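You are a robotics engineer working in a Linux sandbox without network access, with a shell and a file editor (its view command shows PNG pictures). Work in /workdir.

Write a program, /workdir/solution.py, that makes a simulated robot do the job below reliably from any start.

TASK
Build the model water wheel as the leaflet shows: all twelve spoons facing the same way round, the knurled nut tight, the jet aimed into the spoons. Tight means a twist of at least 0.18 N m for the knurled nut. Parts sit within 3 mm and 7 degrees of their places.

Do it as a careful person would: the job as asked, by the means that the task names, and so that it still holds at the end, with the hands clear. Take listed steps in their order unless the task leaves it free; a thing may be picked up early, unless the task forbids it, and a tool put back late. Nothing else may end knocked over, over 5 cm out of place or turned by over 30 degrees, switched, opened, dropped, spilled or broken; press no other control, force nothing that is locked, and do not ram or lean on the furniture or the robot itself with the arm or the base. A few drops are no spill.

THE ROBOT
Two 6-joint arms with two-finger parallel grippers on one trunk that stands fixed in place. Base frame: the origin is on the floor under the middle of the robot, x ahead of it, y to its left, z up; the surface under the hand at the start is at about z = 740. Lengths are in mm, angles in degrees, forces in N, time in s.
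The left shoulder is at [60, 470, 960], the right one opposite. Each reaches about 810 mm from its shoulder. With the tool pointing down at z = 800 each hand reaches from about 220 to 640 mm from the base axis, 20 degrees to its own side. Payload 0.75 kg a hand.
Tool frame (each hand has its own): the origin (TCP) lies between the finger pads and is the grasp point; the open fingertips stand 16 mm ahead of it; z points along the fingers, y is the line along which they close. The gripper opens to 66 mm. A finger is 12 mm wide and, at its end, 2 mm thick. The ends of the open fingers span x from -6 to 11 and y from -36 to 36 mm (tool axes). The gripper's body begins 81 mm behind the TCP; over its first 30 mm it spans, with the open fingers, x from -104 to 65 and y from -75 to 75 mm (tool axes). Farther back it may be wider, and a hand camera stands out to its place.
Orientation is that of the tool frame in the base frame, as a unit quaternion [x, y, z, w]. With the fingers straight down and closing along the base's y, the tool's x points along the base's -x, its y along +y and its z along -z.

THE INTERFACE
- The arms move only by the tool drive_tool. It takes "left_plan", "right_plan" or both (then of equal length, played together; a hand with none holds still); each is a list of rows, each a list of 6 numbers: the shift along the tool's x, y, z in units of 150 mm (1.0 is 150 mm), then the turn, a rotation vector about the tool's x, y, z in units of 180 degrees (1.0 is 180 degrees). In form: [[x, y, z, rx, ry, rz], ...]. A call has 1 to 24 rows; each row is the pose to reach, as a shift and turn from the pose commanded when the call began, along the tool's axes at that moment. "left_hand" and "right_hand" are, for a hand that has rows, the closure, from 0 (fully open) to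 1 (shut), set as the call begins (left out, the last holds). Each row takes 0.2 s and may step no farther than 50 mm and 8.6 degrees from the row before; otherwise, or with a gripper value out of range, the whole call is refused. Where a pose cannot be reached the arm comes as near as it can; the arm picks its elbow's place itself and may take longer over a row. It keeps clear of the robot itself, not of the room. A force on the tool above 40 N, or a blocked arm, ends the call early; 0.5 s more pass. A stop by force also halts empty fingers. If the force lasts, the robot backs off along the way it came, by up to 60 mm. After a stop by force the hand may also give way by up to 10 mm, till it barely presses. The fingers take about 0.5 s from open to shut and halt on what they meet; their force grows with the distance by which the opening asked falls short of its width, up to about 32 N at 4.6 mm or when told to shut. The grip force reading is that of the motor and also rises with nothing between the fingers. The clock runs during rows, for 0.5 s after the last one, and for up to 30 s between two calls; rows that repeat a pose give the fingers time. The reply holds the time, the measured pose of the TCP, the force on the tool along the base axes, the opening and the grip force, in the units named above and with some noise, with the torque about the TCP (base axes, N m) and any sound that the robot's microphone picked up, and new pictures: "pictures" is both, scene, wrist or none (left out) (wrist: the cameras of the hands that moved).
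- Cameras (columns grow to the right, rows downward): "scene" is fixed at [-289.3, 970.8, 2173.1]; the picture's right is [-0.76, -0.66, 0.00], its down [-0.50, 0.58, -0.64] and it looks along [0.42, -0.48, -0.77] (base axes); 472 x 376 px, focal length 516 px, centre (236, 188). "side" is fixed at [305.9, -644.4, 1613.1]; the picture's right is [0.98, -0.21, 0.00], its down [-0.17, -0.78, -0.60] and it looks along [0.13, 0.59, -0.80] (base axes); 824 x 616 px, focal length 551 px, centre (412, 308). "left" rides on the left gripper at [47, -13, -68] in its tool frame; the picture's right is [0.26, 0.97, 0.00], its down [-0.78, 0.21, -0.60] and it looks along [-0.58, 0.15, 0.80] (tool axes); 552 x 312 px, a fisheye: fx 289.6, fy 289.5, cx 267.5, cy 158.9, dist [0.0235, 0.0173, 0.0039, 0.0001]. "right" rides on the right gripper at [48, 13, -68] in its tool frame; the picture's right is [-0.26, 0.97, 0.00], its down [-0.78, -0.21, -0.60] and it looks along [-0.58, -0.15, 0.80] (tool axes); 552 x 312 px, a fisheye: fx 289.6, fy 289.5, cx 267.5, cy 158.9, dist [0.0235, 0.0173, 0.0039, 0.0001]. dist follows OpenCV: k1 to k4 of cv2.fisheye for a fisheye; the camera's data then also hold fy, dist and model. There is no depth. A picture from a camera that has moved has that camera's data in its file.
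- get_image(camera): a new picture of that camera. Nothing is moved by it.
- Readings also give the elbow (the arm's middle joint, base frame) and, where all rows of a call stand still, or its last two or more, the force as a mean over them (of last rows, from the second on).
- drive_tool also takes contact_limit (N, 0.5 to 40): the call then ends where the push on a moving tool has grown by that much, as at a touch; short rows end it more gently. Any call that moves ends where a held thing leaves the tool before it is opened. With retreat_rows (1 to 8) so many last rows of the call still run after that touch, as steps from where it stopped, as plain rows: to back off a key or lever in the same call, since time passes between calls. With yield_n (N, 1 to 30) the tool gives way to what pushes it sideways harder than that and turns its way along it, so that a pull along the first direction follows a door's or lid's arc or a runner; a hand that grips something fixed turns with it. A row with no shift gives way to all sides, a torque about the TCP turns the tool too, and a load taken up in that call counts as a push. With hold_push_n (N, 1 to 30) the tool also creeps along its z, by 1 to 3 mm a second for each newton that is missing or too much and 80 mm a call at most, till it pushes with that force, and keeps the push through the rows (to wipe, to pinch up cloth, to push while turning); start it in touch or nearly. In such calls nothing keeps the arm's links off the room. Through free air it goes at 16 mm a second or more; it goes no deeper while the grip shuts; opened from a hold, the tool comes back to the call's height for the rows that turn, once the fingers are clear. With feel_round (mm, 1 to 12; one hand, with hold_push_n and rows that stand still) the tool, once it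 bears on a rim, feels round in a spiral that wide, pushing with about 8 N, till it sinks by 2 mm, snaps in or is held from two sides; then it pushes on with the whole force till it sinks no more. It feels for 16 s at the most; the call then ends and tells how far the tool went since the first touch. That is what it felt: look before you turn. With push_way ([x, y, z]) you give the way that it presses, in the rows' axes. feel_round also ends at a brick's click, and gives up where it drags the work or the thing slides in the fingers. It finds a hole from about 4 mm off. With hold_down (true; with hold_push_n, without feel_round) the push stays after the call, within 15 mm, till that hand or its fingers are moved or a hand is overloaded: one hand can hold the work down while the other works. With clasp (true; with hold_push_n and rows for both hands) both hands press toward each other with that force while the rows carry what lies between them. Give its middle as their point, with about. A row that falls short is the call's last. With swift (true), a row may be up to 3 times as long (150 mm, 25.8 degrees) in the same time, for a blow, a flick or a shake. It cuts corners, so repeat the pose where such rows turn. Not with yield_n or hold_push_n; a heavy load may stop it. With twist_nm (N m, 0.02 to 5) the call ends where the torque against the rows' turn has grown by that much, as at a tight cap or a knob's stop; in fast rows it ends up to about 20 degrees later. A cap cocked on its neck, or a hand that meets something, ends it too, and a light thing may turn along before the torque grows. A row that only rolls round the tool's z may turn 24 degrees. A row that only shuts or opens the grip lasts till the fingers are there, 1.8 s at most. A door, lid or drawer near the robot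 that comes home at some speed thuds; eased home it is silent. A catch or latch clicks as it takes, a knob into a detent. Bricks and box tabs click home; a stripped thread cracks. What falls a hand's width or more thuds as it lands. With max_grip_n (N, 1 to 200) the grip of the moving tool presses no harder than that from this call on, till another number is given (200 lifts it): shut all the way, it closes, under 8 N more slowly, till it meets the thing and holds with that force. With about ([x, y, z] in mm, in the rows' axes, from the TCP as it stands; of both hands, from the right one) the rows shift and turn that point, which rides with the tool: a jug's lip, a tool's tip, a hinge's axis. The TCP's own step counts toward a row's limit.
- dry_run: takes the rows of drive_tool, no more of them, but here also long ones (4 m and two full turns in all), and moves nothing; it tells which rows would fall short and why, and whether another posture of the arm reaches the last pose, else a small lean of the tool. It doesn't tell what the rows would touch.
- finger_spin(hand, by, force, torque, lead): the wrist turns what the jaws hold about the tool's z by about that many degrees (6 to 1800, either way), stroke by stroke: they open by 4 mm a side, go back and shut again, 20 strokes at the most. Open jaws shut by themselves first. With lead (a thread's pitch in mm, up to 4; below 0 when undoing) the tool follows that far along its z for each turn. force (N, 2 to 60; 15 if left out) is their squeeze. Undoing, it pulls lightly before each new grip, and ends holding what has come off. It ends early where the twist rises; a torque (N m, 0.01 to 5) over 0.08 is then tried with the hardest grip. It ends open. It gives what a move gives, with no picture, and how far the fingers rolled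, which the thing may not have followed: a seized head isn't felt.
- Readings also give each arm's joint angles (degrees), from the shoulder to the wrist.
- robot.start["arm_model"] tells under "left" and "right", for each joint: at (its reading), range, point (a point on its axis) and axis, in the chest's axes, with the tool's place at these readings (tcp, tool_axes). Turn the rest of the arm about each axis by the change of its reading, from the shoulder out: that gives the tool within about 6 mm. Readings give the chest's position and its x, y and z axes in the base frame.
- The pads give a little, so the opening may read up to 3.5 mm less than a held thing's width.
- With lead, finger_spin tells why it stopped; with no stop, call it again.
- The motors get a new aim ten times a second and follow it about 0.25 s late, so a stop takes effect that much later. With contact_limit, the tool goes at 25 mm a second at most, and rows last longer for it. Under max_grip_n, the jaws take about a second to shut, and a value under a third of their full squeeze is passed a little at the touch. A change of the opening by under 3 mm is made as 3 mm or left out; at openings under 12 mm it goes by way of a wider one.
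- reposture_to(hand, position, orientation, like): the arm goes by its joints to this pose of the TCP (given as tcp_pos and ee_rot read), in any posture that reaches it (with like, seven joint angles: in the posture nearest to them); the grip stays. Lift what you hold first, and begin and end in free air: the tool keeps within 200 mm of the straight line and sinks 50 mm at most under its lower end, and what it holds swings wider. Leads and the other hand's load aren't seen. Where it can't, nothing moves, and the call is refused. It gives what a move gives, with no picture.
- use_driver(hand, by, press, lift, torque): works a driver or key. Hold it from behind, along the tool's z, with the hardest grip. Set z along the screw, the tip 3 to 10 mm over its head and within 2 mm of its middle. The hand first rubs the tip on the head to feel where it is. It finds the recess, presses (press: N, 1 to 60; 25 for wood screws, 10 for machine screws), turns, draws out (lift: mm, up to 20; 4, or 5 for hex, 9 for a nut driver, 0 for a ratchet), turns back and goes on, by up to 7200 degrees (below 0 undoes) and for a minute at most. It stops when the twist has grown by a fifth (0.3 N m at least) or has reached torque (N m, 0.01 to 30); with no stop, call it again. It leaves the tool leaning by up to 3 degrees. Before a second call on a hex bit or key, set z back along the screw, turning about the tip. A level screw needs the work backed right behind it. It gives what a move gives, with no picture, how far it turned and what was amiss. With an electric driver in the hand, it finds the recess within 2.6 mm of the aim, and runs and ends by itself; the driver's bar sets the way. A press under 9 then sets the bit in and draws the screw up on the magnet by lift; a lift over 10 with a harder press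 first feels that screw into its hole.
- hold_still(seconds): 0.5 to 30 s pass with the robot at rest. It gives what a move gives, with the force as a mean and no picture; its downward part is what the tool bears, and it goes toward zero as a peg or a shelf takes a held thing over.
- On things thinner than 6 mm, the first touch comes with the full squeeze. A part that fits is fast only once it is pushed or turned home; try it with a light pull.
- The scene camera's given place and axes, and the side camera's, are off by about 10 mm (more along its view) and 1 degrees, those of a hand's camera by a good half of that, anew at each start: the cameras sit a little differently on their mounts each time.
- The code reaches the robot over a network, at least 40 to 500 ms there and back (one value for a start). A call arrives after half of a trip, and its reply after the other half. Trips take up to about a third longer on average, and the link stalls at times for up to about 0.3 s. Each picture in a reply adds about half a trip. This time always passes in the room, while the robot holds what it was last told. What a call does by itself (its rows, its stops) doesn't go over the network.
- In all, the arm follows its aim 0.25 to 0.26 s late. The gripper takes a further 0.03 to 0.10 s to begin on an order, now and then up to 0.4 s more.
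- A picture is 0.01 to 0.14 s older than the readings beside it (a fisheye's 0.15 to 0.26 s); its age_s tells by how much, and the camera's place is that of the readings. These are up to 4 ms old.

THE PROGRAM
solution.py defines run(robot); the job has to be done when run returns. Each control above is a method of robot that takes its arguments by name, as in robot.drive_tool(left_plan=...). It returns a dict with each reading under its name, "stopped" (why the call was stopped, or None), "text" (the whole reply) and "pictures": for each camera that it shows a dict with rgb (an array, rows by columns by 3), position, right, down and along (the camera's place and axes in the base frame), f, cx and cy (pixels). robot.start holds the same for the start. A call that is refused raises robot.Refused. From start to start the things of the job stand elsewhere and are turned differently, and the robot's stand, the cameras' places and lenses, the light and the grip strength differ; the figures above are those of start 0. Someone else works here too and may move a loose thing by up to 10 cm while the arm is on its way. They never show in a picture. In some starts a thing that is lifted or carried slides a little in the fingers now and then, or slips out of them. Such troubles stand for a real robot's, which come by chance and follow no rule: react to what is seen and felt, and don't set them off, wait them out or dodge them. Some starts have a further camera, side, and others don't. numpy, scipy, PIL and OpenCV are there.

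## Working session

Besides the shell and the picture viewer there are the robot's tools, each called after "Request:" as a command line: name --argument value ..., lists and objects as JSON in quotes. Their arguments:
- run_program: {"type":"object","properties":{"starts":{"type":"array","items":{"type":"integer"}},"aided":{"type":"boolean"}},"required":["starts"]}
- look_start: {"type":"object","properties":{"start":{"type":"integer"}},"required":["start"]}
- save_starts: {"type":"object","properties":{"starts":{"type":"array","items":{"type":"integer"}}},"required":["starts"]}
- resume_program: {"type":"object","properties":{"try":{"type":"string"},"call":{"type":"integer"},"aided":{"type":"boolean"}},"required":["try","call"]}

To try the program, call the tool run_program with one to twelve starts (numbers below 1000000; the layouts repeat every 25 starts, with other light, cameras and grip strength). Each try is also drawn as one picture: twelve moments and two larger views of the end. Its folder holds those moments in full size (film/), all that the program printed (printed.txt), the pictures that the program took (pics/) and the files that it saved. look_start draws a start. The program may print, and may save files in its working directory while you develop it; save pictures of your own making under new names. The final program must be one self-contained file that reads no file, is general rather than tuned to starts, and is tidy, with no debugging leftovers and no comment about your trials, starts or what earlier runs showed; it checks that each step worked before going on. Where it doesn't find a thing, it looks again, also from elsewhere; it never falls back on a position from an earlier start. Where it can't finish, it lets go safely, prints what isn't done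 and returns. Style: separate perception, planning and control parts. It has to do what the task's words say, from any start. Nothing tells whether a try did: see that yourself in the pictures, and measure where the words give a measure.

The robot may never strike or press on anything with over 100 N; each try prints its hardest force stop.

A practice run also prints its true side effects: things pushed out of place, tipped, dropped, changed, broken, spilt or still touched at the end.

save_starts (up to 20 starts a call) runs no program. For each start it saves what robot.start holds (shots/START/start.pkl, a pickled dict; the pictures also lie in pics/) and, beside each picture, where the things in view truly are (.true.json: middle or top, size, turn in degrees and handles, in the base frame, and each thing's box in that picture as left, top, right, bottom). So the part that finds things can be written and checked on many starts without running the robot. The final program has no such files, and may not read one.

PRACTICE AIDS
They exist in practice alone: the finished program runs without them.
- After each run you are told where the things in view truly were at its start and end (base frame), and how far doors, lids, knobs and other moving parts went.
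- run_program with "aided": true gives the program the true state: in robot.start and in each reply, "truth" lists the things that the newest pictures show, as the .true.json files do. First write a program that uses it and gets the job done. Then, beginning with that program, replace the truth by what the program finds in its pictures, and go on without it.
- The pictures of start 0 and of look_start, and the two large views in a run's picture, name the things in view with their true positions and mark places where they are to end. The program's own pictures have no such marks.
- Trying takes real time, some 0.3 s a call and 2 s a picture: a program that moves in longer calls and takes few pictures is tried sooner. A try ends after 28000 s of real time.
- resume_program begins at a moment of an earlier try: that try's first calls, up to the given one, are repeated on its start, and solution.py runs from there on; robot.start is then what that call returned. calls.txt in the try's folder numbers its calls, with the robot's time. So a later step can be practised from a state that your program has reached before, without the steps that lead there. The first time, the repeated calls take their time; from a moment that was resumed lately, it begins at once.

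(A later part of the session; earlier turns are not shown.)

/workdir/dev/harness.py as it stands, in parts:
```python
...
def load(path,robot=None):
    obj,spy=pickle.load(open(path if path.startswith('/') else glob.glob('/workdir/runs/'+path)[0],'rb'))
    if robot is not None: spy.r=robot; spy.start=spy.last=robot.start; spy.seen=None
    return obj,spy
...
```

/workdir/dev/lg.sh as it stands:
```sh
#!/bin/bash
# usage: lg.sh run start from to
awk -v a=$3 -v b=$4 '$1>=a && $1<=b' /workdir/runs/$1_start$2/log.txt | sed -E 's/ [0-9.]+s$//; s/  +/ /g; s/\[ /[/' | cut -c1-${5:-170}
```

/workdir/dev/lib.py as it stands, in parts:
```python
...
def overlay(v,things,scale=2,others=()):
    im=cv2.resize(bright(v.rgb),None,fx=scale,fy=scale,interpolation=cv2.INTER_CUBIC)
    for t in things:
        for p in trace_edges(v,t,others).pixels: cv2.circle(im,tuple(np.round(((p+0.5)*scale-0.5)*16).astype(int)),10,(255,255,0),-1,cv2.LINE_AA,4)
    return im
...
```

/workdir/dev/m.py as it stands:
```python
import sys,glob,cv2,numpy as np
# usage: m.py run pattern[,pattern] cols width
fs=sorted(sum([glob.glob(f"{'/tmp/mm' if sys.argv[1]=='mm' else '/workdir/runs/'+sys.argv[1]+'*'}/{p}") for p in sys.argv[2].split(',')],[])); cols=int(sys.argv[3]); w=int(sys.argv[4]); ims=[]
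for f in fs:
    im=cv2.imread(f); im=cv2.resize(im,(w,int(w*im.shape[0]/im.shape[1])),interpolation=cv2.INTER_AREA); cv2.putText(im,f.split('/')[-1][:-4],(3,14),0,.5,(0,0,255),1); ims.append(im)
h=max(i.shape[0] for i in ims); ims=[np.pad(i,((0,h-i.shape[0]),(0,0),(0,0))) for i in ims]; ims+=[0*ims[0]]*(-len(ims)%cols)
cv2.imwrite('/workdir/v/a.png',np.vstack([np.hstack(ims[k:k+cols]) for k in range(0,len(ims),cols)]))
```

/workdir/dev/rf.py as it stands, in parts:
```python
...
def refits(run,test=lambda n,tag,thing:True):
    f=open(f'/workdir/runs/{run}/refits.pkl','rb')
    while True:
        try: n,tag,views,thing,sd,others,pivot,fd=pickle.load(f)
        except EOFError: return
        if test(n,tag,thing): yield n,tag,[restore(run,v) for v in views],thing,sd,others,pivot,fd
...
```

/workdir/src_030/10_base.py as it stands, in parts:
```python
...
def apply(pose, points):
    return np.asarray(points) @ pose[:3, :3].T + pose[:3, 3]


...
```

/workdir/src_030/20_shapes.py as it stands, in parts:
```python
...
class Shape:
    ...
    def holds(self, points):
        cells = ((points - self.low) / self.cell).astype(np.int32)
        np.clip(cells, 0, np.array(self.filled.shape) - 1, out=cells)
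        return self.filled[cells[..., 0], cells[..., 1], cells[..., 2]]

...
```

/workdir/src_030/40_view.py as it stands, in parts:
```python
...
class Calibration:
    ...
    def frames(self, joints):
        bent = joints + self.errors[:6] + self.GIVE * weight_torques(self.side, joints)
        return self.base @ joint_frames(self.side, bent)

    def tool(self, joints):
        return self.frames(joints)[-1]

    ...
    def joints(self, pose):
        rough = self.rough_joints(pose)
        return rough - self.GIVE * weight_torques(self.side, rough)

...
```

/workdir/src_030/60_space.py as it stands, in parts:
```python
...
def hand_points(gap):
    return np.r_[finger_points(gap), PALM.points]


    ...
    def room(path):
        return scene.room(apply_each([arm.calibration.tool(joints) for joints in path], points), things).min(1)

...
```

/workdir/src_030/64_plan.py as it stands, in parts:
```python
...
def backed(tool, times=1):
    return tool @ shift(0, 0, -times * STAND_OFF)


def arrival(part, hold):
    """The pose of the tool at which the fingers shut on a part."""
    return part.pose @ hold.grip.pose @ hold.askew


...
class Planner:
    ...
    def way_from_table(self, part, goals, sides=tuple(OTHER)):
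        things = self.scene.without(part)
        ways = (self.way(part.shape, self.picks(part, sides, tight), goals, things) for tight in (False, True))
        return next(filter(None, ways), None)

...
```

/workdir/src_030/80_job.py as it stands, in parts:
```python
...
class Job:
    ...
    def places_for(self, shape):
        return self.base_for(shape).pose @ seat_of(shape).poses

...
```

```bash
cd /workdir; echo 97; dev/lg.sh 032 97 770 1000 170 | grep -v "check_nut" | tail -52; echo 926; dev/lg.sh 032 926 853 900 150
```

```text
97
776 nut gap 6.29 twists 8 -6 2 -15 2 -2 -1 -1 4 -4 1 2
777 shut r gap 46.60 of 44.80
786 nut gap 6.20 twists 6 -3 -4 -2 3 -7 5 -7 -1 3 5 -4
787 shut r gap 46.20 of 44.80
796 nut gap 5.82 twists -2 6 3 2 7 -8 0 8 4 -9 -1 -1
797 shut r gap 44.40 of 44.80
806 nut gap 5.17 twists 0 -1 -0 2 4 -2 -0 -5 4 -3 4 -14
807 shut r gap 46.60 of 44.80
816 nut gap 4.62 twists 5 -8 3 2 -1 -6 3 -7 5 -4 7 -8
817 shut r gap 46.20 of 44.80
826 nut gap 3.93 twists -4 3 3 -2 7 -0 -3 2 4 -8 3 -6
827 shut r gap 46.60 of 44.80
836 nut gap 3.58 twists 4 -3 3 -2 7 8 4 -3 2 0 4 -8
837 shut r gap 46.20 of 44.80
846 nut gap 2.99 twists -1 -3 -1 0 3 1 3 4 1 -9 2 2
847 shut r gap 46.60 of 44.80
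856 nut gap 2.22 twists 6 -12 -4 3 1 1 2 5 -1 3 4 -7
857 shut r gap 46.60 of 44.80
866 nut gap 1.62 twists 5 3 4 -3 6 4 -4 2 4 -5 4 4
867 shut r gap 44.00 of 44.80
872 TROUBLE the right arm was stopped: stopped in row 6 (right hand): the held thing left the tool; the commanded pose is now the measured one
882 base hub l 2 m 0.88 [6.8 7.3 0.5 0.3 0.2 1.3] 
906 reach [1.4 1.4 -2.6 -0.3 0.2 -0.2]
906 TROUBLE something is in the way of the left hand
912 base hub l 2 m 0.44 [0.7 -0.1 -0.8 -0. -0.2 14.1] 
919 reach [-1.4 1.9 -2.1 0. -0. 0.2]
920 shut l gap 5.20 of 6.10
923 base hub r 2 m 0.79 [-0.4 -0.5 0.4 0.1 0.5 -1.8] 
930 reach [0.6 -0.5 -1.3 0.1 0.1 -0.1]
931 shut r gap 47.00 of 44.80
940 nut gap 0.94 twists -2 -9 20 -18 40 -17 36 -24 -0 -5 23 -28 16 -18 15 -21 14 -13 30 -26
941 shut r gap 47.00 of 44.80
950 TROUBLE the right arm did not get where it should
961 base hub l 2 m 0.84 [2.3 7.6 2.3 -0.2 -0.3 9.2] 
971 reach [1.5 1.8 -0.6 -0.2 0.3 0.3]
972 shut l gap 5.50 of 6.10
975 base hub r 2 m 0.85 [0.7 -1.3 -1.8 0.3 0.5 -1.1] 
980 reach [-0.3 -0.5 -0.6 0.2 -0.1 0.1]
981 shut r gap 47.00 of 44.80
990 nut gap 0.07 twists -2 32 35 -8 27 2 0 8 17 -7 21 -12 8 3 35 -18 -7 -1 20 -10 11 -3 25 -11
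991 shut r gap 46.60 of 44.80
998 nut gap -1.24 twists 4 -0 29 -30 -2 1 22 -18 24 -24
1000 STEP 20 fit the pulley
1000 way from_table 3.3 R:w54l30
1000 chose pulley [717.1 -385.3 749.7]
926
855 lower -0.0,-1.0,20.8 -0.3,0.3,12.7 -0.8,0.1,5.2 -0.9,-0.3,-0.3
857 seated pulley r 1 m 1.11 [0.7 -0.3 -0.1 1.2 -1.7 0.9] lead inf
857 STEP 21 fit the nozzle
857 way from_table 6.4 R:w25l40
857 chose nozzle [460.6 -487. 764.4]
859 base stand r 2 m 1.06 [0.2 -0.2 -0.2 -0.1 -0. 0.1] 
861 loose nozzle r 2 m 0.97 [0.3 0. -0.1 -2.7 -1.3 0.1] 
861 way from_table 7.6 R:w25l40
864 loose nozzle r 3 m 0.92 [0. -0.4 0.4 0.3 0.8 0.6] 
864 TROUBLE the nozzle lies otherwise than it seemed
866 TROUBLE the right arm did not get where it should
868 TROUBLE the right arm did not get where it should
870 TROUBLE the right arm did not get where it should
872 way from_table 7.4 R:w25l40
872 chose nozzle [460.9 -487.4 764.7]
876 base stand r 2 m 0.98 [-0.2 0.7 0.6 -0.1 0.3 -0.2] 
878 loose nozzle r 2 m 0.98 [0.1 0.7 -0. 2.8 -0.9 -0.1] 
878 way from_table 9.8 R:w25l40
880 loose nozzle r 3 m 1.02 [-0.3 0.5 -0.2 -0.1 -1. -0.7] 
883 reach [0.7 -0.1 -0.1 0.1 0.1 -0. ]
884 shut r gap 25.50 of 25
885 held nozzle r 1 m 1.08 [0. -0.3 -0.7 -0.4 -0.3 0.7] gap 25.5
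885 way from_hand 8.4 R:w25l40
887 held nozzle r 1 m 1.03 [0.1 -0. -0.7 -0.3 -0.6 0.6] gap 25.5
887 base stand r 3 m 0.99 [-0.1 0. -0. -0. -0. -0. ] 
888 held nozzle r 1 m 1.04 [-0.1 0. -0.6 0.6 -0.8 0.8] gap 25.5
888 base stand r 4 m 0.99 [-0.1 0. -0. 0. 0. -0. ] 
894 lower 0.0,1.2,17.9 1.0,-0.1,16.8 o0.5,0.4,15.1 0.7,0.7,6.3 0.8,0.7,2.3 1.1,-0.1,0.3
896 seated nozzle r 1 m 1.09 [0.4 0.6 0. -0.5 -1. -0.8] lead 25
896 STEP 22 take the hands away
900 END cpu 209s wall 5302s mem 357MB
```

```bash
cd /workdir; echo 85; dev/lg.sh 032 85 110 135 170; echo 87;  dev/lg.sh 032 87 210 232 170; echo 78; dev/lg.sh 032 78 584 612 190; dev/lg.sh 032 78 770 800 170; echo 80; dev/lg.sh 032 80 876 935 150
```

```text
85
113 reach [-0.5 -0.5 0.3 0.2 0.1 -0. ]
114 shut l gap 4.90 of 6.10
115 held spoon l 1 m 0.91 [-0.8 0.3 1.2 -0.1 0.8 0.2] gap 4.9
115 way from_hand 2.5 L:F-x31l-14cr
117 held spoon l 1 m 0.91 [-0.8 0.2 0.8 -0.7 1.6 0.6] gap 4.9
117 base hub l 3 m 1.00 [-0. -0. -0.1 0. 0. -0. ] LOST
117 TROUBLE the hub is not where it was
127 held spoon l 1 m 0.94 [0.7 0.2 1. -0.5 1. 0.6] gap 4.9
133 base hub l 2 m 0.97 [-0.5 0.8 -0.4 0.1 0. -0.5] 
133 way from_hand 2.4 L:F-x31l-14cr
134 held spoon l 1 m 0.95 [-0.4 0.8 1.1 -0.8 1.7 0.2] gap 4.9
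134 base hub l 3 m 1.00 [-0.1 0. 0.1 0. -0. 0.1] 
135 held spoon l 1 m 0.92 [-0.5 0.8 1.3 -0.6 1.3 0.3] gap 4.9
135 base hub l 4 m 0.99 [0. -0.1 -0.1 -0. 0. 0.1] 
87
211 loose spoon l 3 m 0.98 [-0.1 0.3 -0.2 0.9 0.2 -0.2] 
213 reach [0.2 0.4 0.5 -0. 0.1 0.1]
214 shut l gap 5.10 of 6.10
215 held spoon l 1 m 0.93 [0.1 0.1 0.5 1.3 0.2 0.3] gap 5.1
215 way from_hand 2.0 L:F-x31l-15cr
217 held spoon l 1 m 1.02 [-0.1 -0. 0.3 1. 0.8 0.2] gap 5.1
217 base hub l 1 m 1.02 [0.4 0.1 -0. 0.1 0. 1.5] 
218 held spoon l 1 m 1.01 [-0.1 0.1 0.4 0.9 0.9 0.3] gap 5.1
218 base hub l 2 m 0.84 [0. 0.1 0.1 -0. 0. 0. ] LOST
218 TROUBLE the hub is not where it was
228 held spoon l 1 m 0.92 [0.1 0.1 -0.1 0.7 1.4 0.8] gap 5.1
78
584 held nut r 1 m 0.96 [-0.8 -0.3 -0.2 1. -0.3 -0.2] gap 43.0
584 way from_hand 0.8 R:w45l16
586 held nut r 1 m 0.91 [0.2 0.4 0.1 -0.5 -1.9 0.2] gap 43.0
586 base hub r 3 m 0.93 [0. -0. -0. -0.1 0. 0. ] 
587 held nut r 1 m 0.99 [0.1 0.4 0.4 -1. -1.7 0.3] gap 43.0
587 base hub r 4 m 0.93 [0. -0.1 0.2 0.1 -0.2 0. ] 
595 lower 0.5,0.5,22.7 1.2,-0.6,18.0 0.3,0.3,8.9 0.4,-0.1,3.9 -0.3,-0.0,3.8 o-0.3,-0.1,3.7 o-0.4,-0.0,3.7 o-0.5,-0.1,3.5
596 TROUBLE the nut does not go into its place
598 held nut r 1 m 0.96 [0.3 0.9 -0.7 -1.3 -2.7 0.4] gap 43.0
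600 base hub r 2 m 0.90 [-0.2 0.3 -0.9 -0.2 -0.2 1.3] 
600 way from_hand 0.7 R:w45l17
601 held nut r 1 m 0.96 [0.6 1.5 -2.9 -1.3 -2. 0.4] gap 43.0
601 base hub r 3 m 0.94 [-0. 0. 0.3 0.2 -0. 0. ] 
602 held nut r 1 m 0.97 [0.6 1.4 -3.2 -0.8 -2.2 0.3] gap 43.0
602 base hub r 4 m 0.92 [-0.1 -0.2 0.3 -0.1 0. 0. ] 
610 lower -0.0,0.1,26.0 0.1,0.1,17.8 0.7,-0.2,12.5 1.1,0.5,5.5 0.0,0.6,2.3 o-0.5,0.8,2.2 o0.3,0.5,2.3 o-0.4,0.8,2.2
612 seated nut r 1 m 1.06 [1.3 0.2 1.7 2.8 -0.5 -0. ] lead inf
612 STEP 19 tighten the nut
770 check_nut nut r 1 m 0.64 [-0.2 -0. -4.4 0.1 0. -0. ] 
770 nut gap -3.61 twists 34 -26 -13 -31 24 -44
772 STEP 20 fit the pulley
772 way from_table 3.3 R:w54l30
772 chose pulley [702. -378.5 749.4]
777 base hub r 2 m 0.87 [-5. -2.8 1.2 0. 0.6 0.4] 
777 square square r 2 m 0.76 [-0.2 0.3 0. 0. 0. 0.1] 
777 square square r 2 m 0.98 [-0.9 -0.1 0.1 0. -0. -0.2] 
777 square square r 2 m 0.75 [-0.3 0.3 -0. -0. -0. -0.1] 
779 loose pulley r 2 m 0.07 [-4.5 4.2 6.5 -6.7 -4.8 28.6] 
779 TROUBLE the pulley is not where it was
782 find pulley 0.74 [763.9 -325.7 754.9]
782 way from_table 14.4 R:w54l45 > L:w54l150
782 chose pulley [763.9 -325.7 754.9]
788 base hub l 2 m 0.87 [0.7 0.2 -1.5 -0.3 -0.2 -0.1] 
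788 square square l 2 m 1.01 [0.5 -0.2 -0. -0. 0. 0.1] 
788 square square l 2 m 0.74 [0.4 0. 0. 0. 0. -0.1] 
788 square square l 2 m 0.70 [0.3 -0.1 0.1 0. 0. 0.2] 
793 loose pulley r 2 m 0.99 [0.4 -0.7 -2.1 7.9 -2.6 2.9] 
793 way from_table 11.4 R:w54l45 > L:w54l150
797 loose pulley r 3 m 0.89 [0.4 0.5 -0.7 2. -6.3 -0.1] 
800 reach [-0.4 0.7 0.2 -0.5 -0.1 -0.1]
80
876 base stand r 2 m 1.10 [-0.1 -0.7 1.3 0.1 0.2 0.2] 
879 loose nozzle r 2 m 1.01 [-1.5 0.2 1.4 -2.6 -3. 0.4] 
879 way from_table 4.6 R:w25l10
882 loose nozzle r 3 m 1.04 [-0.1 -0.3 -0.1 2.1 -0.1 -0. ] 
885 reach [-0.2 0.2 -0.1 -0.1 0.1 -0.1]
886 shut r gap 25.50 of 25
887 held nozzle r 1 m 1.05 [0.5 0.2 -1.4 -0.4 4.3 -0.2] gap 25.5
887 way from_hand NONE
887 put_down
901 TROUBLE the nozzle has to be taken anew
901 way from_table 7.1 R:w25l10
901 chose nozzle [486.1 -337.7 769.1]
904 base stand r 2 m 1.08 [-0.1 0.7 -0.1 -0. -0.3 -0.2] 
907 loose nozzle r 2 m 1.04 [1.6 0.4 -1. 1.3 -6.1 3.3] 
907 way from_table 6.2 R:w25l10
910 loose nozzle r 3 m 1.06 [-0.2 -0. -0.3 0.4 -0.5 -0.2] 
914 reach [0.5 -0.4 0.5 0.1 0. -0.2]
915 shut r gap 25.20 of 25
916 held nozzle r 1 m 1.03 [-0.8 0.7 -0.5 1.3 0. -1. ] gap 25.2
916 way from_hand 15.8 R:w25l10 > L:w18l180 > R:w25l10
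919 held nozzle r 1 m 1.00 [2.1 -1.7 1.7 0.8 2.2 0.4] gap 25.2
921 offered nozzle l 1 m 1.09 [-0.4 3.7 0.4 -0.5 -1.4 -2.3] lead 19
923 pass_over nozzle l 2 m 1.08 [-0.1 0.1 0.1 -0.2 -0.1 0.8] 
927 reach [-0.2 -0.4 0.4 0. 0.1 0. ]
928 shut l gap 17.40 of 18.10
934 held nozzle l 1 m 1.07 [0.1 -1.5 0.2 0.6 -0. 0.1] gap 17.4
934 way from_hand 9.1 L:w18l179 > R:w25l10
```

```bash
cd /workdir; ls runs/032_start97 | grep -E "^o0(8[6-9]|9)" | tr '\n' ' '; sed -n '866,882p;940,955p' runs/032_start97/calls.txt | tr '\n' ';'; python3 dev/m.py 032_start97 "o0866*,o0882*,o0912*,o0923*,o0940*,o0961*,o0975*,o0990*,o0998*" 3 600
```

```text
o0866_check_nut_nut.jpg o0882_base_hub.jpg o0912_base_hub.jpg o0923_base_hub.jpg o0940_check_nut_nut.jpg o0961_base_hub.jpg o0975_base_hub.jpg o0990_check_nut_nut.jpg o0998_check_nut_nut.jpg 866 2423.1 s drive_tool;867 2425.2 s drive_tool;868 2427.5 s drive_tool;869 2429.7 s drive_tool;870 2431.9 s drive_tool;871 2434.2 s drive_tool;872 2436.3 s drive_tool;873 2437.4 s drive_tool;874 2440.2 s drive_tool;875 2441.4 s drive_tool;876 2444.2 s drive_tool;877 2445.6 s reposture_to;878 2450.8 s drive_tool;879 2452.1 s drive_tool;880 2455.2 s drive_tool;881 2459.1 s drive_tool;882 2462.9 s drive_tool;940 2605.0 s drive_tool;941 2607.1 s drive_tool;942 2609.3 s drive_tool;943 2611.5 s drive_tool;944 2613.8 s drive_tool;945 2616.0 s drive_tool;946 2618.2 s drive_tool;947 2620.9 s drive_tool;948 2622.1 s drive_tool;949 2625.9 s drive_tool;950 2629.3 s drive_tool;951 2630.6 s drive_tool;952 2633.4 s drive_tool;953 2634.4 s drive_tool;954 2637.2 s drive_tool;955 2638.6 s reposture_to;
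```

View /workdir/v/a.png

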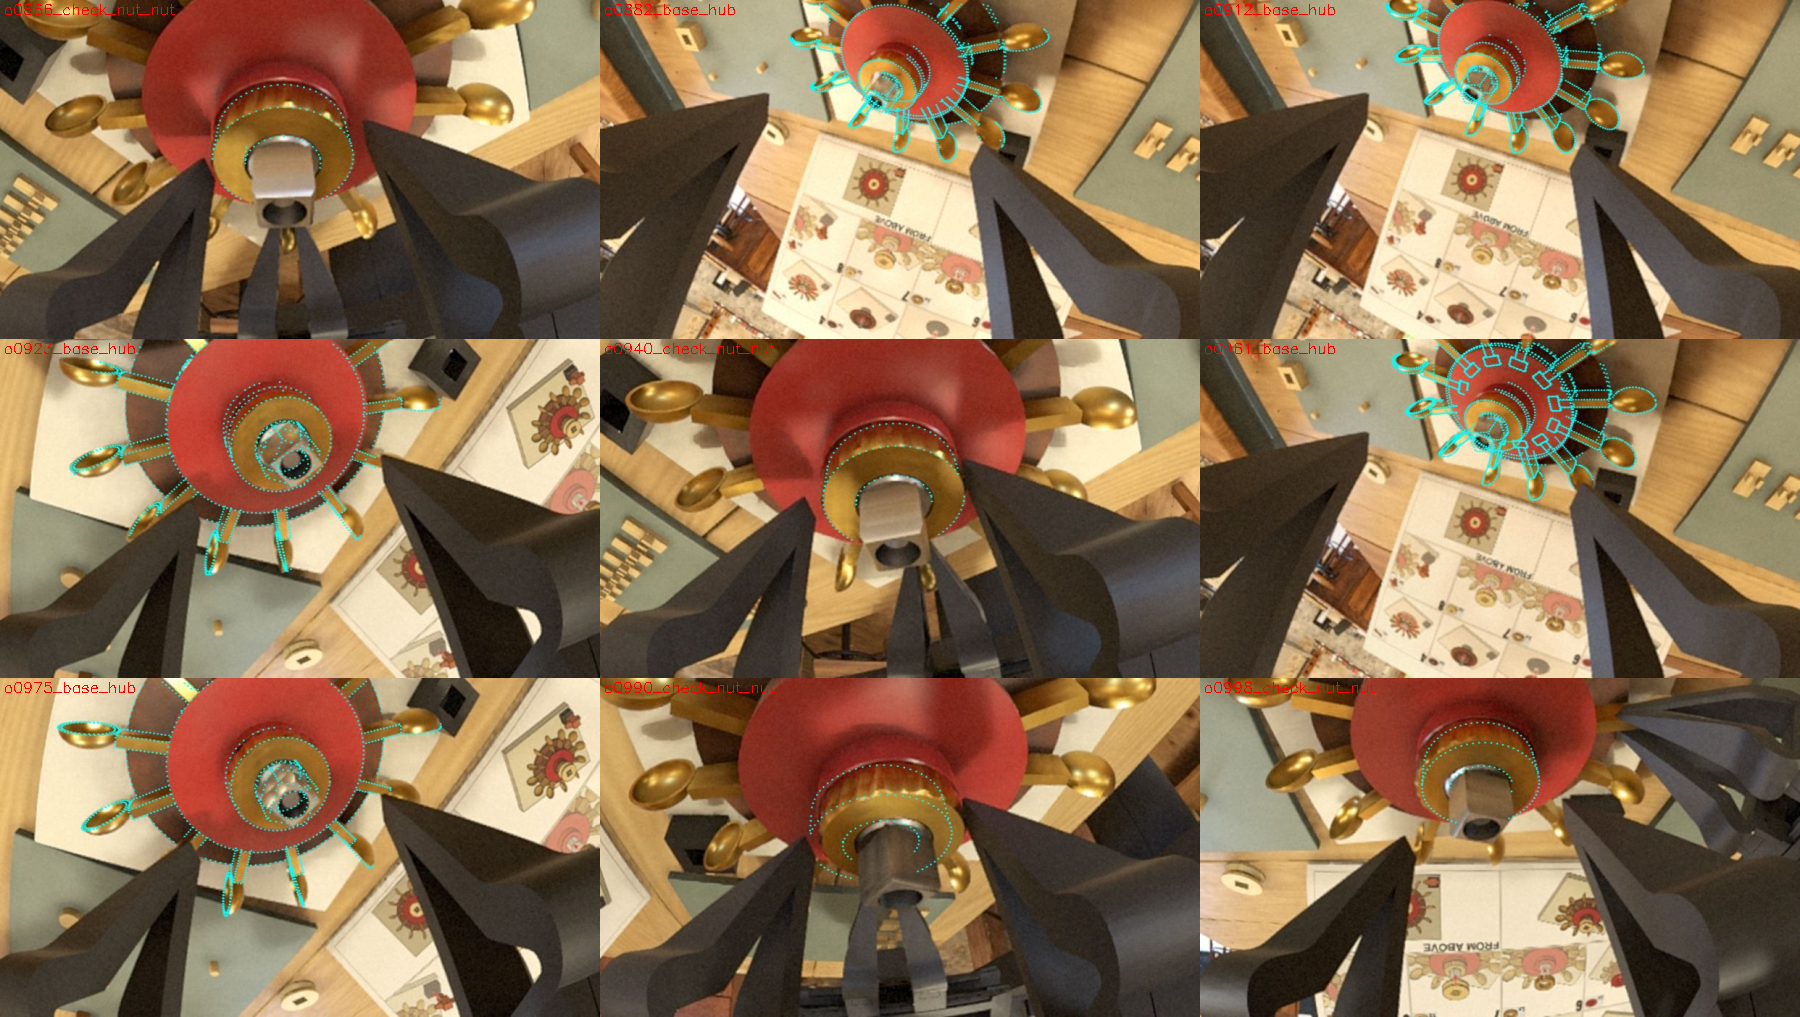

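```bash
cd /workdir; cat > dev/t61.py <<'E'
import glob,re,numpy as np
np.set_printoptions(precision=2,suppress=True,linewidth=200)
free=[]
for f in sorted(glob.glob('runs/029*/log.txt')+glob.glob('runs/032*/log.txt')+glob.glob('runs/024*/log.txt')):
    L=[l.split() for l in open(f) if 'nut gap' in l]
    if not L: continue
    S=[]
    for l in L:
        t=np.array(l[5:],float).reshape(-1,2)*[1,-1]/100; s=np.minimum(t.mean(1),t.min(1)+0.06); S.append((float(l[3]),s))
    for g,s in S:
        if g>1.9: free+=list(s)
    allv=np.concatenate([s for g,s in S]); first=np.argmax(allv>0.15)
    def fire(th,need): 
        c=np.cumsum(np.maximum(allv-th,0)); return int(np.argmax(c>need)-first) if c[-1]>need else None
    print(f.split('/')[1],len(S),'strokes; fire',fire(.2,.15),fire(.18,.15),fire(.18,.12),fire(.2,.08),' '.join(f'{x*100:.0f}' for x in allv[max(first-3,0):]))
free=np.array(free); print(len(free),free.mean(),free.std(),np.sort(free)[-10:])
E
python3 dev/t61.py
```

```text
024_start27 14 strokes; fire 4 2 2 2 -2 11 0 22 -11 29 -2 30
024_start31 19 strokes; fire 11 6 6 6 6 6 10 16 -6 0 6 7 20 32 -15 11 5 14 32
024_start34 14 strokes; fire 9 4 3 3 8 8 3 22 4 -13 29 24 4 19 6 2 31
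024_start35 13 strokes; fire 3 3 0 0 5 5 5 32 12 -7 28
024_start37 15 strokes; fire 9 7 7 7 -1 -4 4 15 16 15 27 18 16 10 24 5 38
024_start38 16 strokes; fire 37 37 37 37 6 1 10 18 7 6 4 5 1 -8 -12 -3 0 3 8 7 3 -1 3 2 3 -2 16 -2 1 -0 1 5 -6 2 1 -3 -6 1 -11 11 7 5 19 -10 37 26 -8 21 4 -2 24 -5 18 19 3 33
024_start39 16 strokes; fire 14 10 4 4 5 10 -4 22 20 17 -11 27 0 14 8 13 -6 20 -17 13 -2 33
024_start40 15 strokes; fire 12 8 0 0 2 0 -2 31 4 18 18 4 6 13 7 24 19 0 -2 30
024_start42 14 strokes; fire 6 6 6 2 -3 -6 6 16 -3 30 14 12 2 26
024_start43 13 strokes; fire 0 0 0 0 0 8 7 40
024_start44 13 strokes; fire 0 0 0 0 6 -5 8 44
029_start51 21 strokes; fire 21 21 1 1 4 3 10 22 28 -8 18 -10 13 11 -4 19 -7 2 18 -12 18 16 -12 14 -10 10 -6 -10 30
029_start54 13 strokes; fire 2 2 2 2 0 5 4 20 -2 36
029_start58 15 strokes; fire 8 6 6 6 1 7 3 28 -10 6 14 9 3 25 -7 32
029_start59 14 strokes; fire 8 8 8 2 1 4 1 20 6 28 -6 16 8 12 -1 36
029_start61 26 strokes; fire 47 20 20 20 8 8 13 19 2 -2 6 14 -7 -6 6 -12 2 3 1 14 13 25 5 -14 10 -2 -2 25 -12 3 -10 -13 15 -12 19 1 -20 7 -12 21 8 3 4 -16 4 -4 18 14 -26 22 10 2 8 -16 24
029_start63 14 strokes; fire 2 2 2 2 2 14 2 26 15 36
029_start66 15 strokes; fire 8 8 6 8 13 2 -6 21 -6 24 -4 14 2 21 8 42
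029_start69 13 strokes; fire 0 0 0 0 -3 -4 1 45
029_start71 14 strokes; fire 2 0 0 0 -2 6 -4 34 -8 23
029_start73 15 strokes; fire 15 6 6 6 2 1 4 28 11 -2 20 0 17 25 12 2 8 1 14 21 11 -1 24
029_start74 14 strokes; fire 2 2 2 2 2 14 -2 24 -11 32
032_start57 14 strokes; fire 3 3 3 3 0 2 -0 18 21 20 36
032_start66 15 strokes; fire 10 2 2 2 5 8 -7 26 2 25 6 20 -9 5 6 16 7 29
032_start75 15 strokes; fire 8 4 3 3 3 10 12 22 16 13 28 23 -2 2 19 48
032_start77 13 strokes; fire 2 2 0 0 0 2 0 32 10 32
032_start78 14 strokes; fire 8 6 6 6 6 8 2 18 -6 11 3 22 3 30 -7 30
032_start80 13 strokes; fire 0 0 0 0 8 -5 5 46
032_start85 13 strokes; fire 3 2 2 2 4 0 2 26 -1 26 24
032_start87 13 strokes; fire 0 0 0 0 -4 0 1 37
032_start89 13 strokes; fire 3 3 0 0 2 12 -2 31 2 1 26
032_start926 16 strokes; fire 1 1 1 1 0 2 4 24 38
032_start95 13 strokes; fire 2 0 0 0 -1 -1 -2 34 -8 24
032_start97 15 strokes; fire 4 2 2 2 4 0 3 19 23 30 2 26 17 18 14 28 -26 14 4 -4 12 16 2 24 -3 15 7 17 2 30 -2 20 24
2111 0.013609663666508764 0.04288226731694771 [0.18 0.18 0.19 0.19 0.19 0.21 0.22 0.24 0.26 0.37]
```

```bash
cd /workdir/dev; export OMP_NUM_THREADS=1 OPENBLAS_NUM_THREADS=1; sed -n '858,880p' ../runs/032_start926/calls.txt | tr '\n' ';'; echo; cat > t62.py <<'E'
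from rf import *
job,spy,k=pickle.load(open('/workdir/runs/032_start926/ck_21.pkl','rb'))
sc=job.scene; tiles=[]
print('middle',sc.middle)
for n,tag,V,thing,sd,others,pivot,fd in refits('032_start926',lambda n,tag,t:859<=n<=885):
    for v in V:
        print(n,tag,v.n,'joints',v.joints,'tcp',v.tool[:3,3],'z',v.tool[:3,2])
    if n in(864,880):
        v=V[-1]; tiles.append(overlay(v,[fd],1.5))
        way=job.planner.way_from_table(fd,job.places_for(NOZZLE),['right']); aim=backed(arrival(fd,way.holds[0])); print('  aim',aim[:3,3],v.calibration.joints(aim),'room',sc.room(apply(v.tool,hand_points(v.gap)),sc.things).min())
cv2.imwrite('../v/a.png',np.hstack(tiles))
E
python3 t62.py; cat ../src/60_space.py
```

```text
858 2596.7 s drive_tool;859 2600.0 s drive_tool;860 2605.7 s drive_tool;861 2611.1 s drive_tool;862 2613.1 s drive_tool;863 2618.7 s drive_tool;864 2624.0 s drive_tool;865 2626.2 s drive_tool;866 2629.2 s drive_tool;867 2630.4 s drive_tool;868 2633.4 s drive_tool;869 2634.6 s drive_tool;870 2637.6 s drive_tool;871 2638.7 s drive_tool;872 2641.7 s drive_tool;873 2643.1 s drive_tool;874 2644.1 s reposture_to;875 2649.1 s drive_tool;876 2652.4 s drive_tool;877 2657.8 s drive_tool;878 2663.1 s drive_tool;879 2665.1 s drive_tool;880 2669.1 s drive_tool;
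middle [505.74 -39.83]
859 base 858 joints [ 31.47  42.02  70.73   1.28  36.81 160.87] tcp [ 590.67 -140.94  852.31] z [ 0.43  0.26 -0.86]
859 base 859 joints [ 42.82  49.84  51.8  -24.69  61.28 136.03] tcp [568.44 -98.91 870.81] z [ 0.49 -0.08 -0.87]
861 loose 860 joints [-2.57 30.76 91.51  1.34 72.19 -4.18] tcp [ 469.1  -484.77  833.47] z [-0.25  0.01 -0.97]
861 loose 861 joints [  -5.07   32.84   84.92    0.9    77.51 -126.25] tcp [ 484.89 -505.37  847.15] z [-0.27  0.02 -0.96]
864 loose 860 joints [-2.57 30.76 91.51  1.34 72.19 -4.18] tcp [ 469.1  -484.77  833.47] z [-0.25  0.01 -0.97]
864 loose 861 joints [  -5.07   32.84   84.92    0.9    77.51 -126.25] tcp [ 484.89 -505.37  847.15] z [-0.27  0.02 -0.96]
864 loose 864 joints [-25.    30.36 109.32  49.55  59.76  34.73] tcp [ 455.83 -508.1   809.46] z [ 0.17  0.64 -0.75]
# ----------------------------------------------------------------------------------------------------------------
# Planning: free space and routes
# ----------------------------------------------------------------------------------------------------------------

TRAVEL = np.array([9.0, 9.0, 7.0, 3.5, 4.0, 1.6])
ROUTE_ROOM = 12.0


def hand_points(gap):
    return np.r_[finger_points(gap), PALM.points]


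def hand_things(tool, gap):
    return [Thing(PALM, tool)] + [Thing(FINGER, tool @ pose) for pose in finger_poses(gap)]


def travel(a, b):
    """About how far (mm) the hand goes between two sets of joint angles."""
    return np.linalg.norm((b - a) * TRAVEL, axis=-1)


def plan_route(scene, arm, goal, things):
    """Joint angles, from one to the next of which the arm can go straight, ending at the goal; or None."""
    points, start = arm.points(), arm.joints

    def room(path):
        return scene.room(apply_each([arm.calibration.tool(joints) for joints in path], points), things).min(1)

    ends = np.minimum(room([start, goal]) - 1.5, ROUTE_ROOM)

    def free(a, b):
        path = np.linspace(a, b, int(travel(a, b) / 14) + 2)
        needed = np.minimum(ends[0] + 0.1 * travel(start, path), ends[1] + 0.1 * travel(goal, path))
        return all((room(path[k::4]) >= np.minimum(needed[k::4], ROUTE_ROOM)).all() for k in range(min(4, len(path))))

    def escapes(joints):
        pose = arm.calibration.tool(joints)
        back = unit((SHOULDERS[arm.side] - pose[:3, 3]) * [1, 1, 0])
        poses = [shift(UP * up + back * inward) @ pose
                 for up, inward in ((50, 0), (50, 50), (110, 30), (110, 110), (0, 90))]
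        vias = arm.calibration.rough_joints(poses + [shift(UP * 60) @ pose @ shift(0, 0, -60), pose @ shift(0, 0, -70)])
        return [joints] + [via for via in vias if joint_room(via) > 0 and free(joints, via)]

    if free(start, goal):
        return [goal]
    pairs = sorted(itertools.product(escapes(start), escapes(goal)),
                   key=lambda pair: travel(start, pair[0]) + travel(*pair) + travel(pair[1], goal))
    for first, last in pairs[1:]:
        if free(first, last):
            return [first, last, goal]
    for swing, reach in itertools.product((0, -20, 20), ((-5, 95), (-30, 115), (10, 65))):
        for first, last in pairs[::3]:
            middle = (first + last) / 2
            middle[:3] = middle[0] + swing * INWARD[arm.side], *reach
            if free(first, middle) and free(middle, last):
                return [first, middle, last, goal]
    return None


def sight_line(calibration):
    """The direction (in the tool's frame) of the middle of what the camera sees beside the fingers."""
    return unit([-0.38, -0.1 * calibration.eye[1, 3] / 13, 0.92])


def viewpoint(calibration, point, height, lean, roll, veer=0.0):
    """The tool's pose from which its camera, so high above a point, looks at it."""
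    turn = pointing(bearing_of(calibration.side, point) + veer, lean, roll)
    sight = turn[:3, :3] @ sight_line(calibration)
    return shift(point + sight * height / min(sight[2], -0.4)) @ turn @ shift(-calibration.eye[:3, 3])


def viewpoints(scene, arm, point, height, count, things):
    """Free poses, one after the other, from which the camera sees a point from different sides."""
    calibration = arm.calibration
    poses = np.array([viewpoint(calibration, point, height, lean, roll, veer) for lean, roll, veer in itertools.product(
        (-15, 0, 15, 30, 45), (-165, -120, -80, -40, 0, 40, 80, 120, 165), (-40, 0, 40))])
    joints = calibration.rough_joints(poses)
    sights = unit((poses @ calibration.eye)[:, :3, 3] - point)
    costs = np.where((joint_room(joints) > 5) & (sights[:, 2] > 0.65), 3 * (1 - sights[:, 2]), np.inf)
    found, before = [], arm.joints
    while len(found) < count and np.isfinite(costs).any():
        best = np.argmin(costs + np.nan_to_num(travel(before, joints)) / 500)
        costs[best] = np.inf
        if scene.room(apply(poses[best], arm.points()), things).min() > ROUTE_ROOM:
            found.append(poses[best])
            before = joints[best]
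            costs += 2 * np.exp(-np.square(sights - sights[best]).sum(1) / 0.25)
    return found


def survey_poses(calibration, height=250, aside=0):
    """Poses from which the camera sees its half of the table twice over, with the wrist turned every way."""
    side, foot = calibration.side, shift(SHOULDERS[calibration.side] * [1, 1, 0])
    stops = [(-14, 300, -12, 0), (-10, 470, 0, 0), (0, 620, 15, 10), (25, 630, 10, -20), (48, 660, 18, 0),
             (30, 470, -10, 15), (40, 320, -15, -10), (57, 500, 10, 85), (42, 480, 20, 95), (26, 400, 0, 90),
             (10, 420, 10, 80), (-8, 290, 12, 160), (-2, 450, 30, 165), (14, 570, 35, 165), (30, 400, 25, 165),
             (48, 580, 35, 160), (38, 560, 15, -100), (6, 440, 10, -90)]
    return [viewpoint(calibration, apply(foot @ rz(INWARD[side] * bearing), [reach, aside, TABLE]), height, lean,
                      INWARD[side] * roll) for bearing, reach, lean, roll in stops]Traceback (most recent call last):
  File "/workdir/dev/t62.py", line 10, in <module>
    way=job.planner.way_from_table(fd,job.places_for(NOZZLE),['right']); aim=backed(arrival(fd,way.holds[0])); print('  aim',aim[:3,3],v.calibration.joints(aim),'room',sc.room(apply(v.tool,hand_points(v.gap)),sc.things).min())
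                                                                                               ^^^^^^^^^
AttributeError: 'NoneType' object has no attribute 'holds'
```

View /workdir/v/a.png

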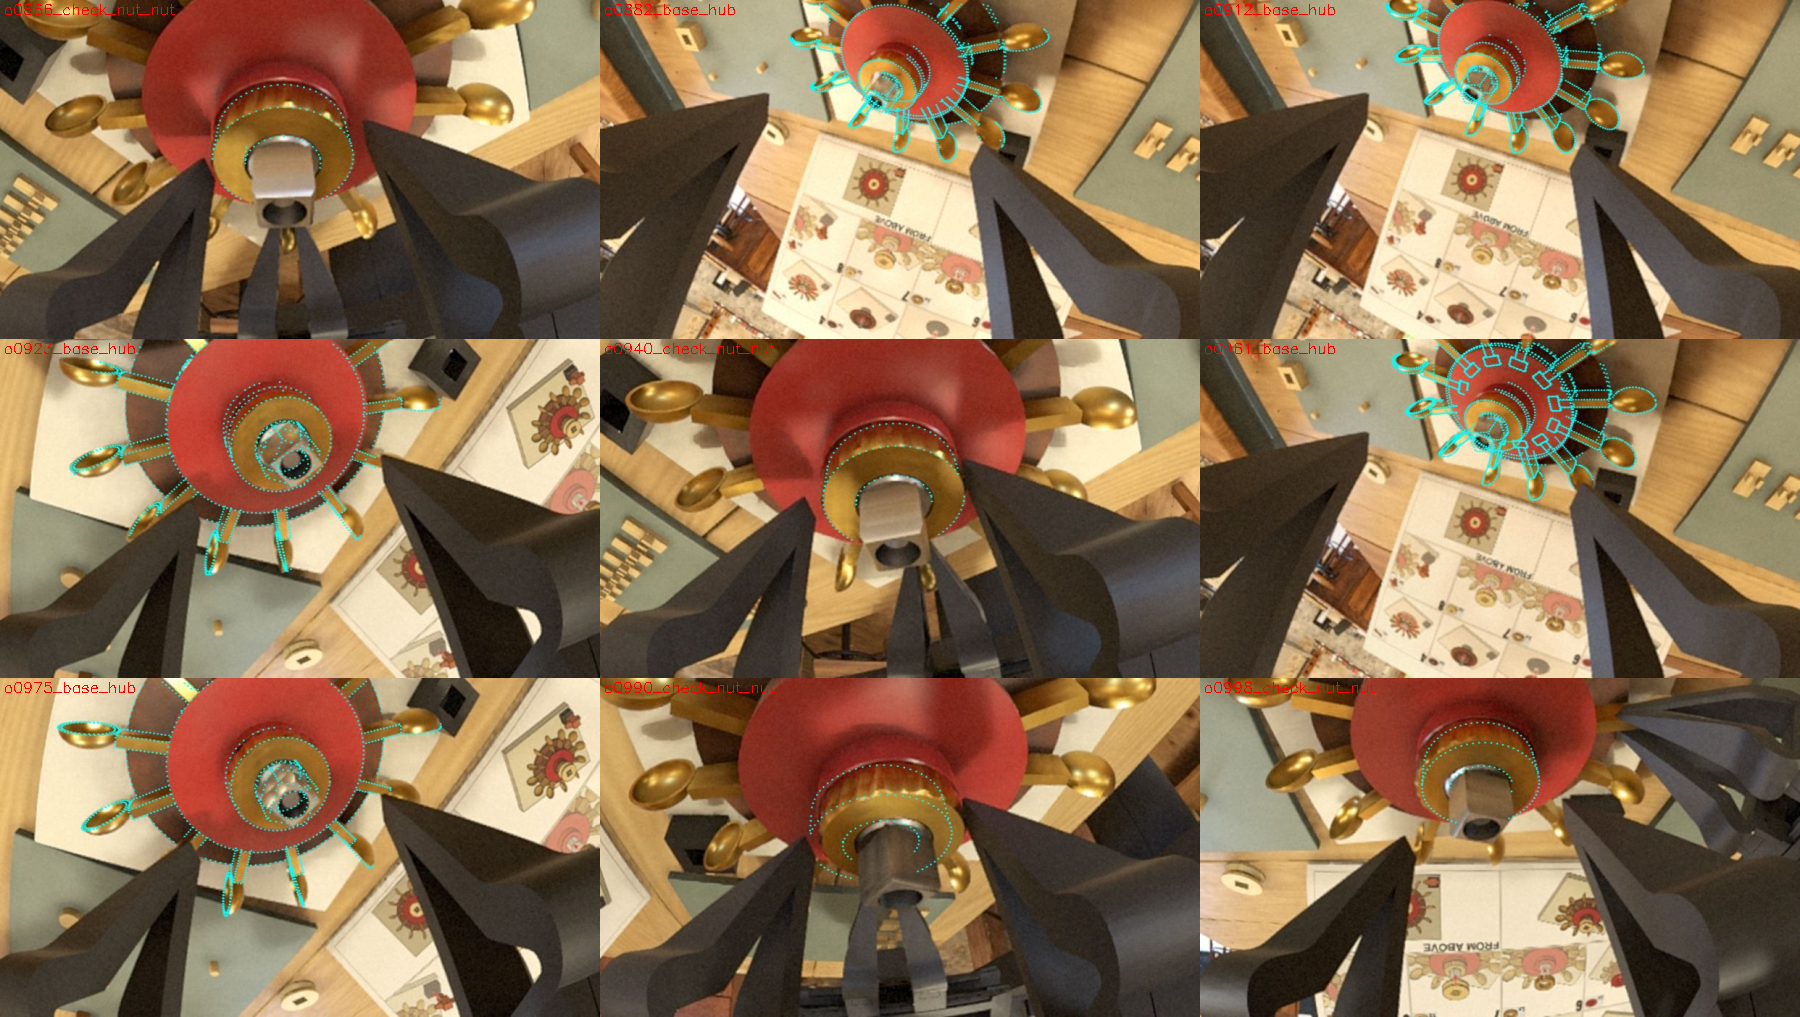

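```bash
cd /workdir/dev; export OMP_NUM_THREADS=1 OPENBLAS_NUM_THREADS=1; cat > t62.py <<'E'
from rf import *
job,spy,k=pickle.load(open('/workdir/runs/032_start926/ck_21.pkl','rb'))
sc=job.scene; tiles=[]; part=sc.all(NOZZLE)[0]
for n,tag,V,thing,sd,others,pivot,fd in refits('032_start926',lambda n,tag,t:861<=n<=885):
    v=V[-1]; print(n,tag,v.n,'joints',v.joints,'tcp',v.tool[:3,3],'z',v.tool[:3,2],'room',sc.room(apply(v.tool,hand_points(v.gap)),sc.things).min())
    if n in (861,878):
        part.pose=fd.pose
        way=job.planner.way_from_table(part,job.places_for(NOZZLE),['right']); aim=backed(arrival(part,way.holds[0])); print('  aim',aim[:3,3],v.calibration.joints(aim))
    if n in(864,880):
        tiles.append(overlay(v,[fd],1.5)); P=apply(v.tool,PALM.points); print('  palm y min',P[P[:,1].argmin()],'frames',v.calibration.frames(v.joints)[:,:3,3])
cv2.imwrite('../v/a.png',np.hstack(tiles))
E
python3 t62.py; ls ../runs/032_start926/film
```

```text
861 loose 861 joints [  -5.07   32.84   84.92    0.9    77.51 -126.25] tcp [ 484.89 -505.37  847.15] z [-0.27  0.02 -0.96] room 15.0
  aim [ 452.33 -519.32  803.17] [-26.38  31.1  109.1   48.46  59.41  37.55]
864 loose 864 joints [-25.    30.36 109.32  49.55  59.76  34.73] tcp [ 455.83 -508.1   809.46] z [ 0.17  0.64 -0.75] room -6.008954696446494
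  palm y min [ 448.26 -675.84  844.94] frames [[  60.12 -468.97  960.54]
 [  60.12 -468.97  960.54]
 [ 245.74 -554.66 1188.14]
 [ 422.36 -635.65  959.56]
 [ 422.36 -635.65  959.56]
 [ 422.36 -635.65  959.56]
 [ 455.83 -508.1   809.46]]
876 base 876 joints [ 32.41  40.91  71.94   0.76  37.27 116.98] tcp [ 581.25 -136.16  855.52] z [ 0.42  0.26 -0.87] room 15.0
878 loose 878 joints [  -5.37   32.93   84.51    0.74   77.72 -126.75] tcp [ 486.09 -508.26  848.17] z [-0.27  0.02 -0.96] room 15.0
  aim [ 455.7  -514.19  808.21] [ -25.23   31.58  106.64   46.18   62.12 -137.58]
880 loose 880 joints [ -25.34   31.44  106.42   46.12   62.45 -137.36] tcp [ 456.39 -515.06  810.19] z [ 0.12  0.64 -0.76] room 10.534679412841797
  palm y min [ 451.82 -677.53  936.17] frames [[  60.12 -468.97  960.54]
 [  60.12 -468.97  960.54]
 [ 249.07 -557.56 1184.26]
 [ 431.69 -642.62  961.97]
 [ 431.69 -642.62  961.97]
 [ 431.69 -642.62  961.97]
 [ 456.39 -515.06  810.19]]
885 held 885 joints [ -22.97   30.52  108.27   48.82   61.11 -136.6 ] tcp [ 458.32 -494.31  812.66] z [ 0.13  0.65 -0.75] room 7.473268985748291
00_0s.png
01_53s.png
02_111s.png
03_256s.png
04_405s.png
05_626s.png
06_872s.png
07_1083s.png
08_1342s.png
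09_1840s.png
10_2269s.png
11_2722s.png
```

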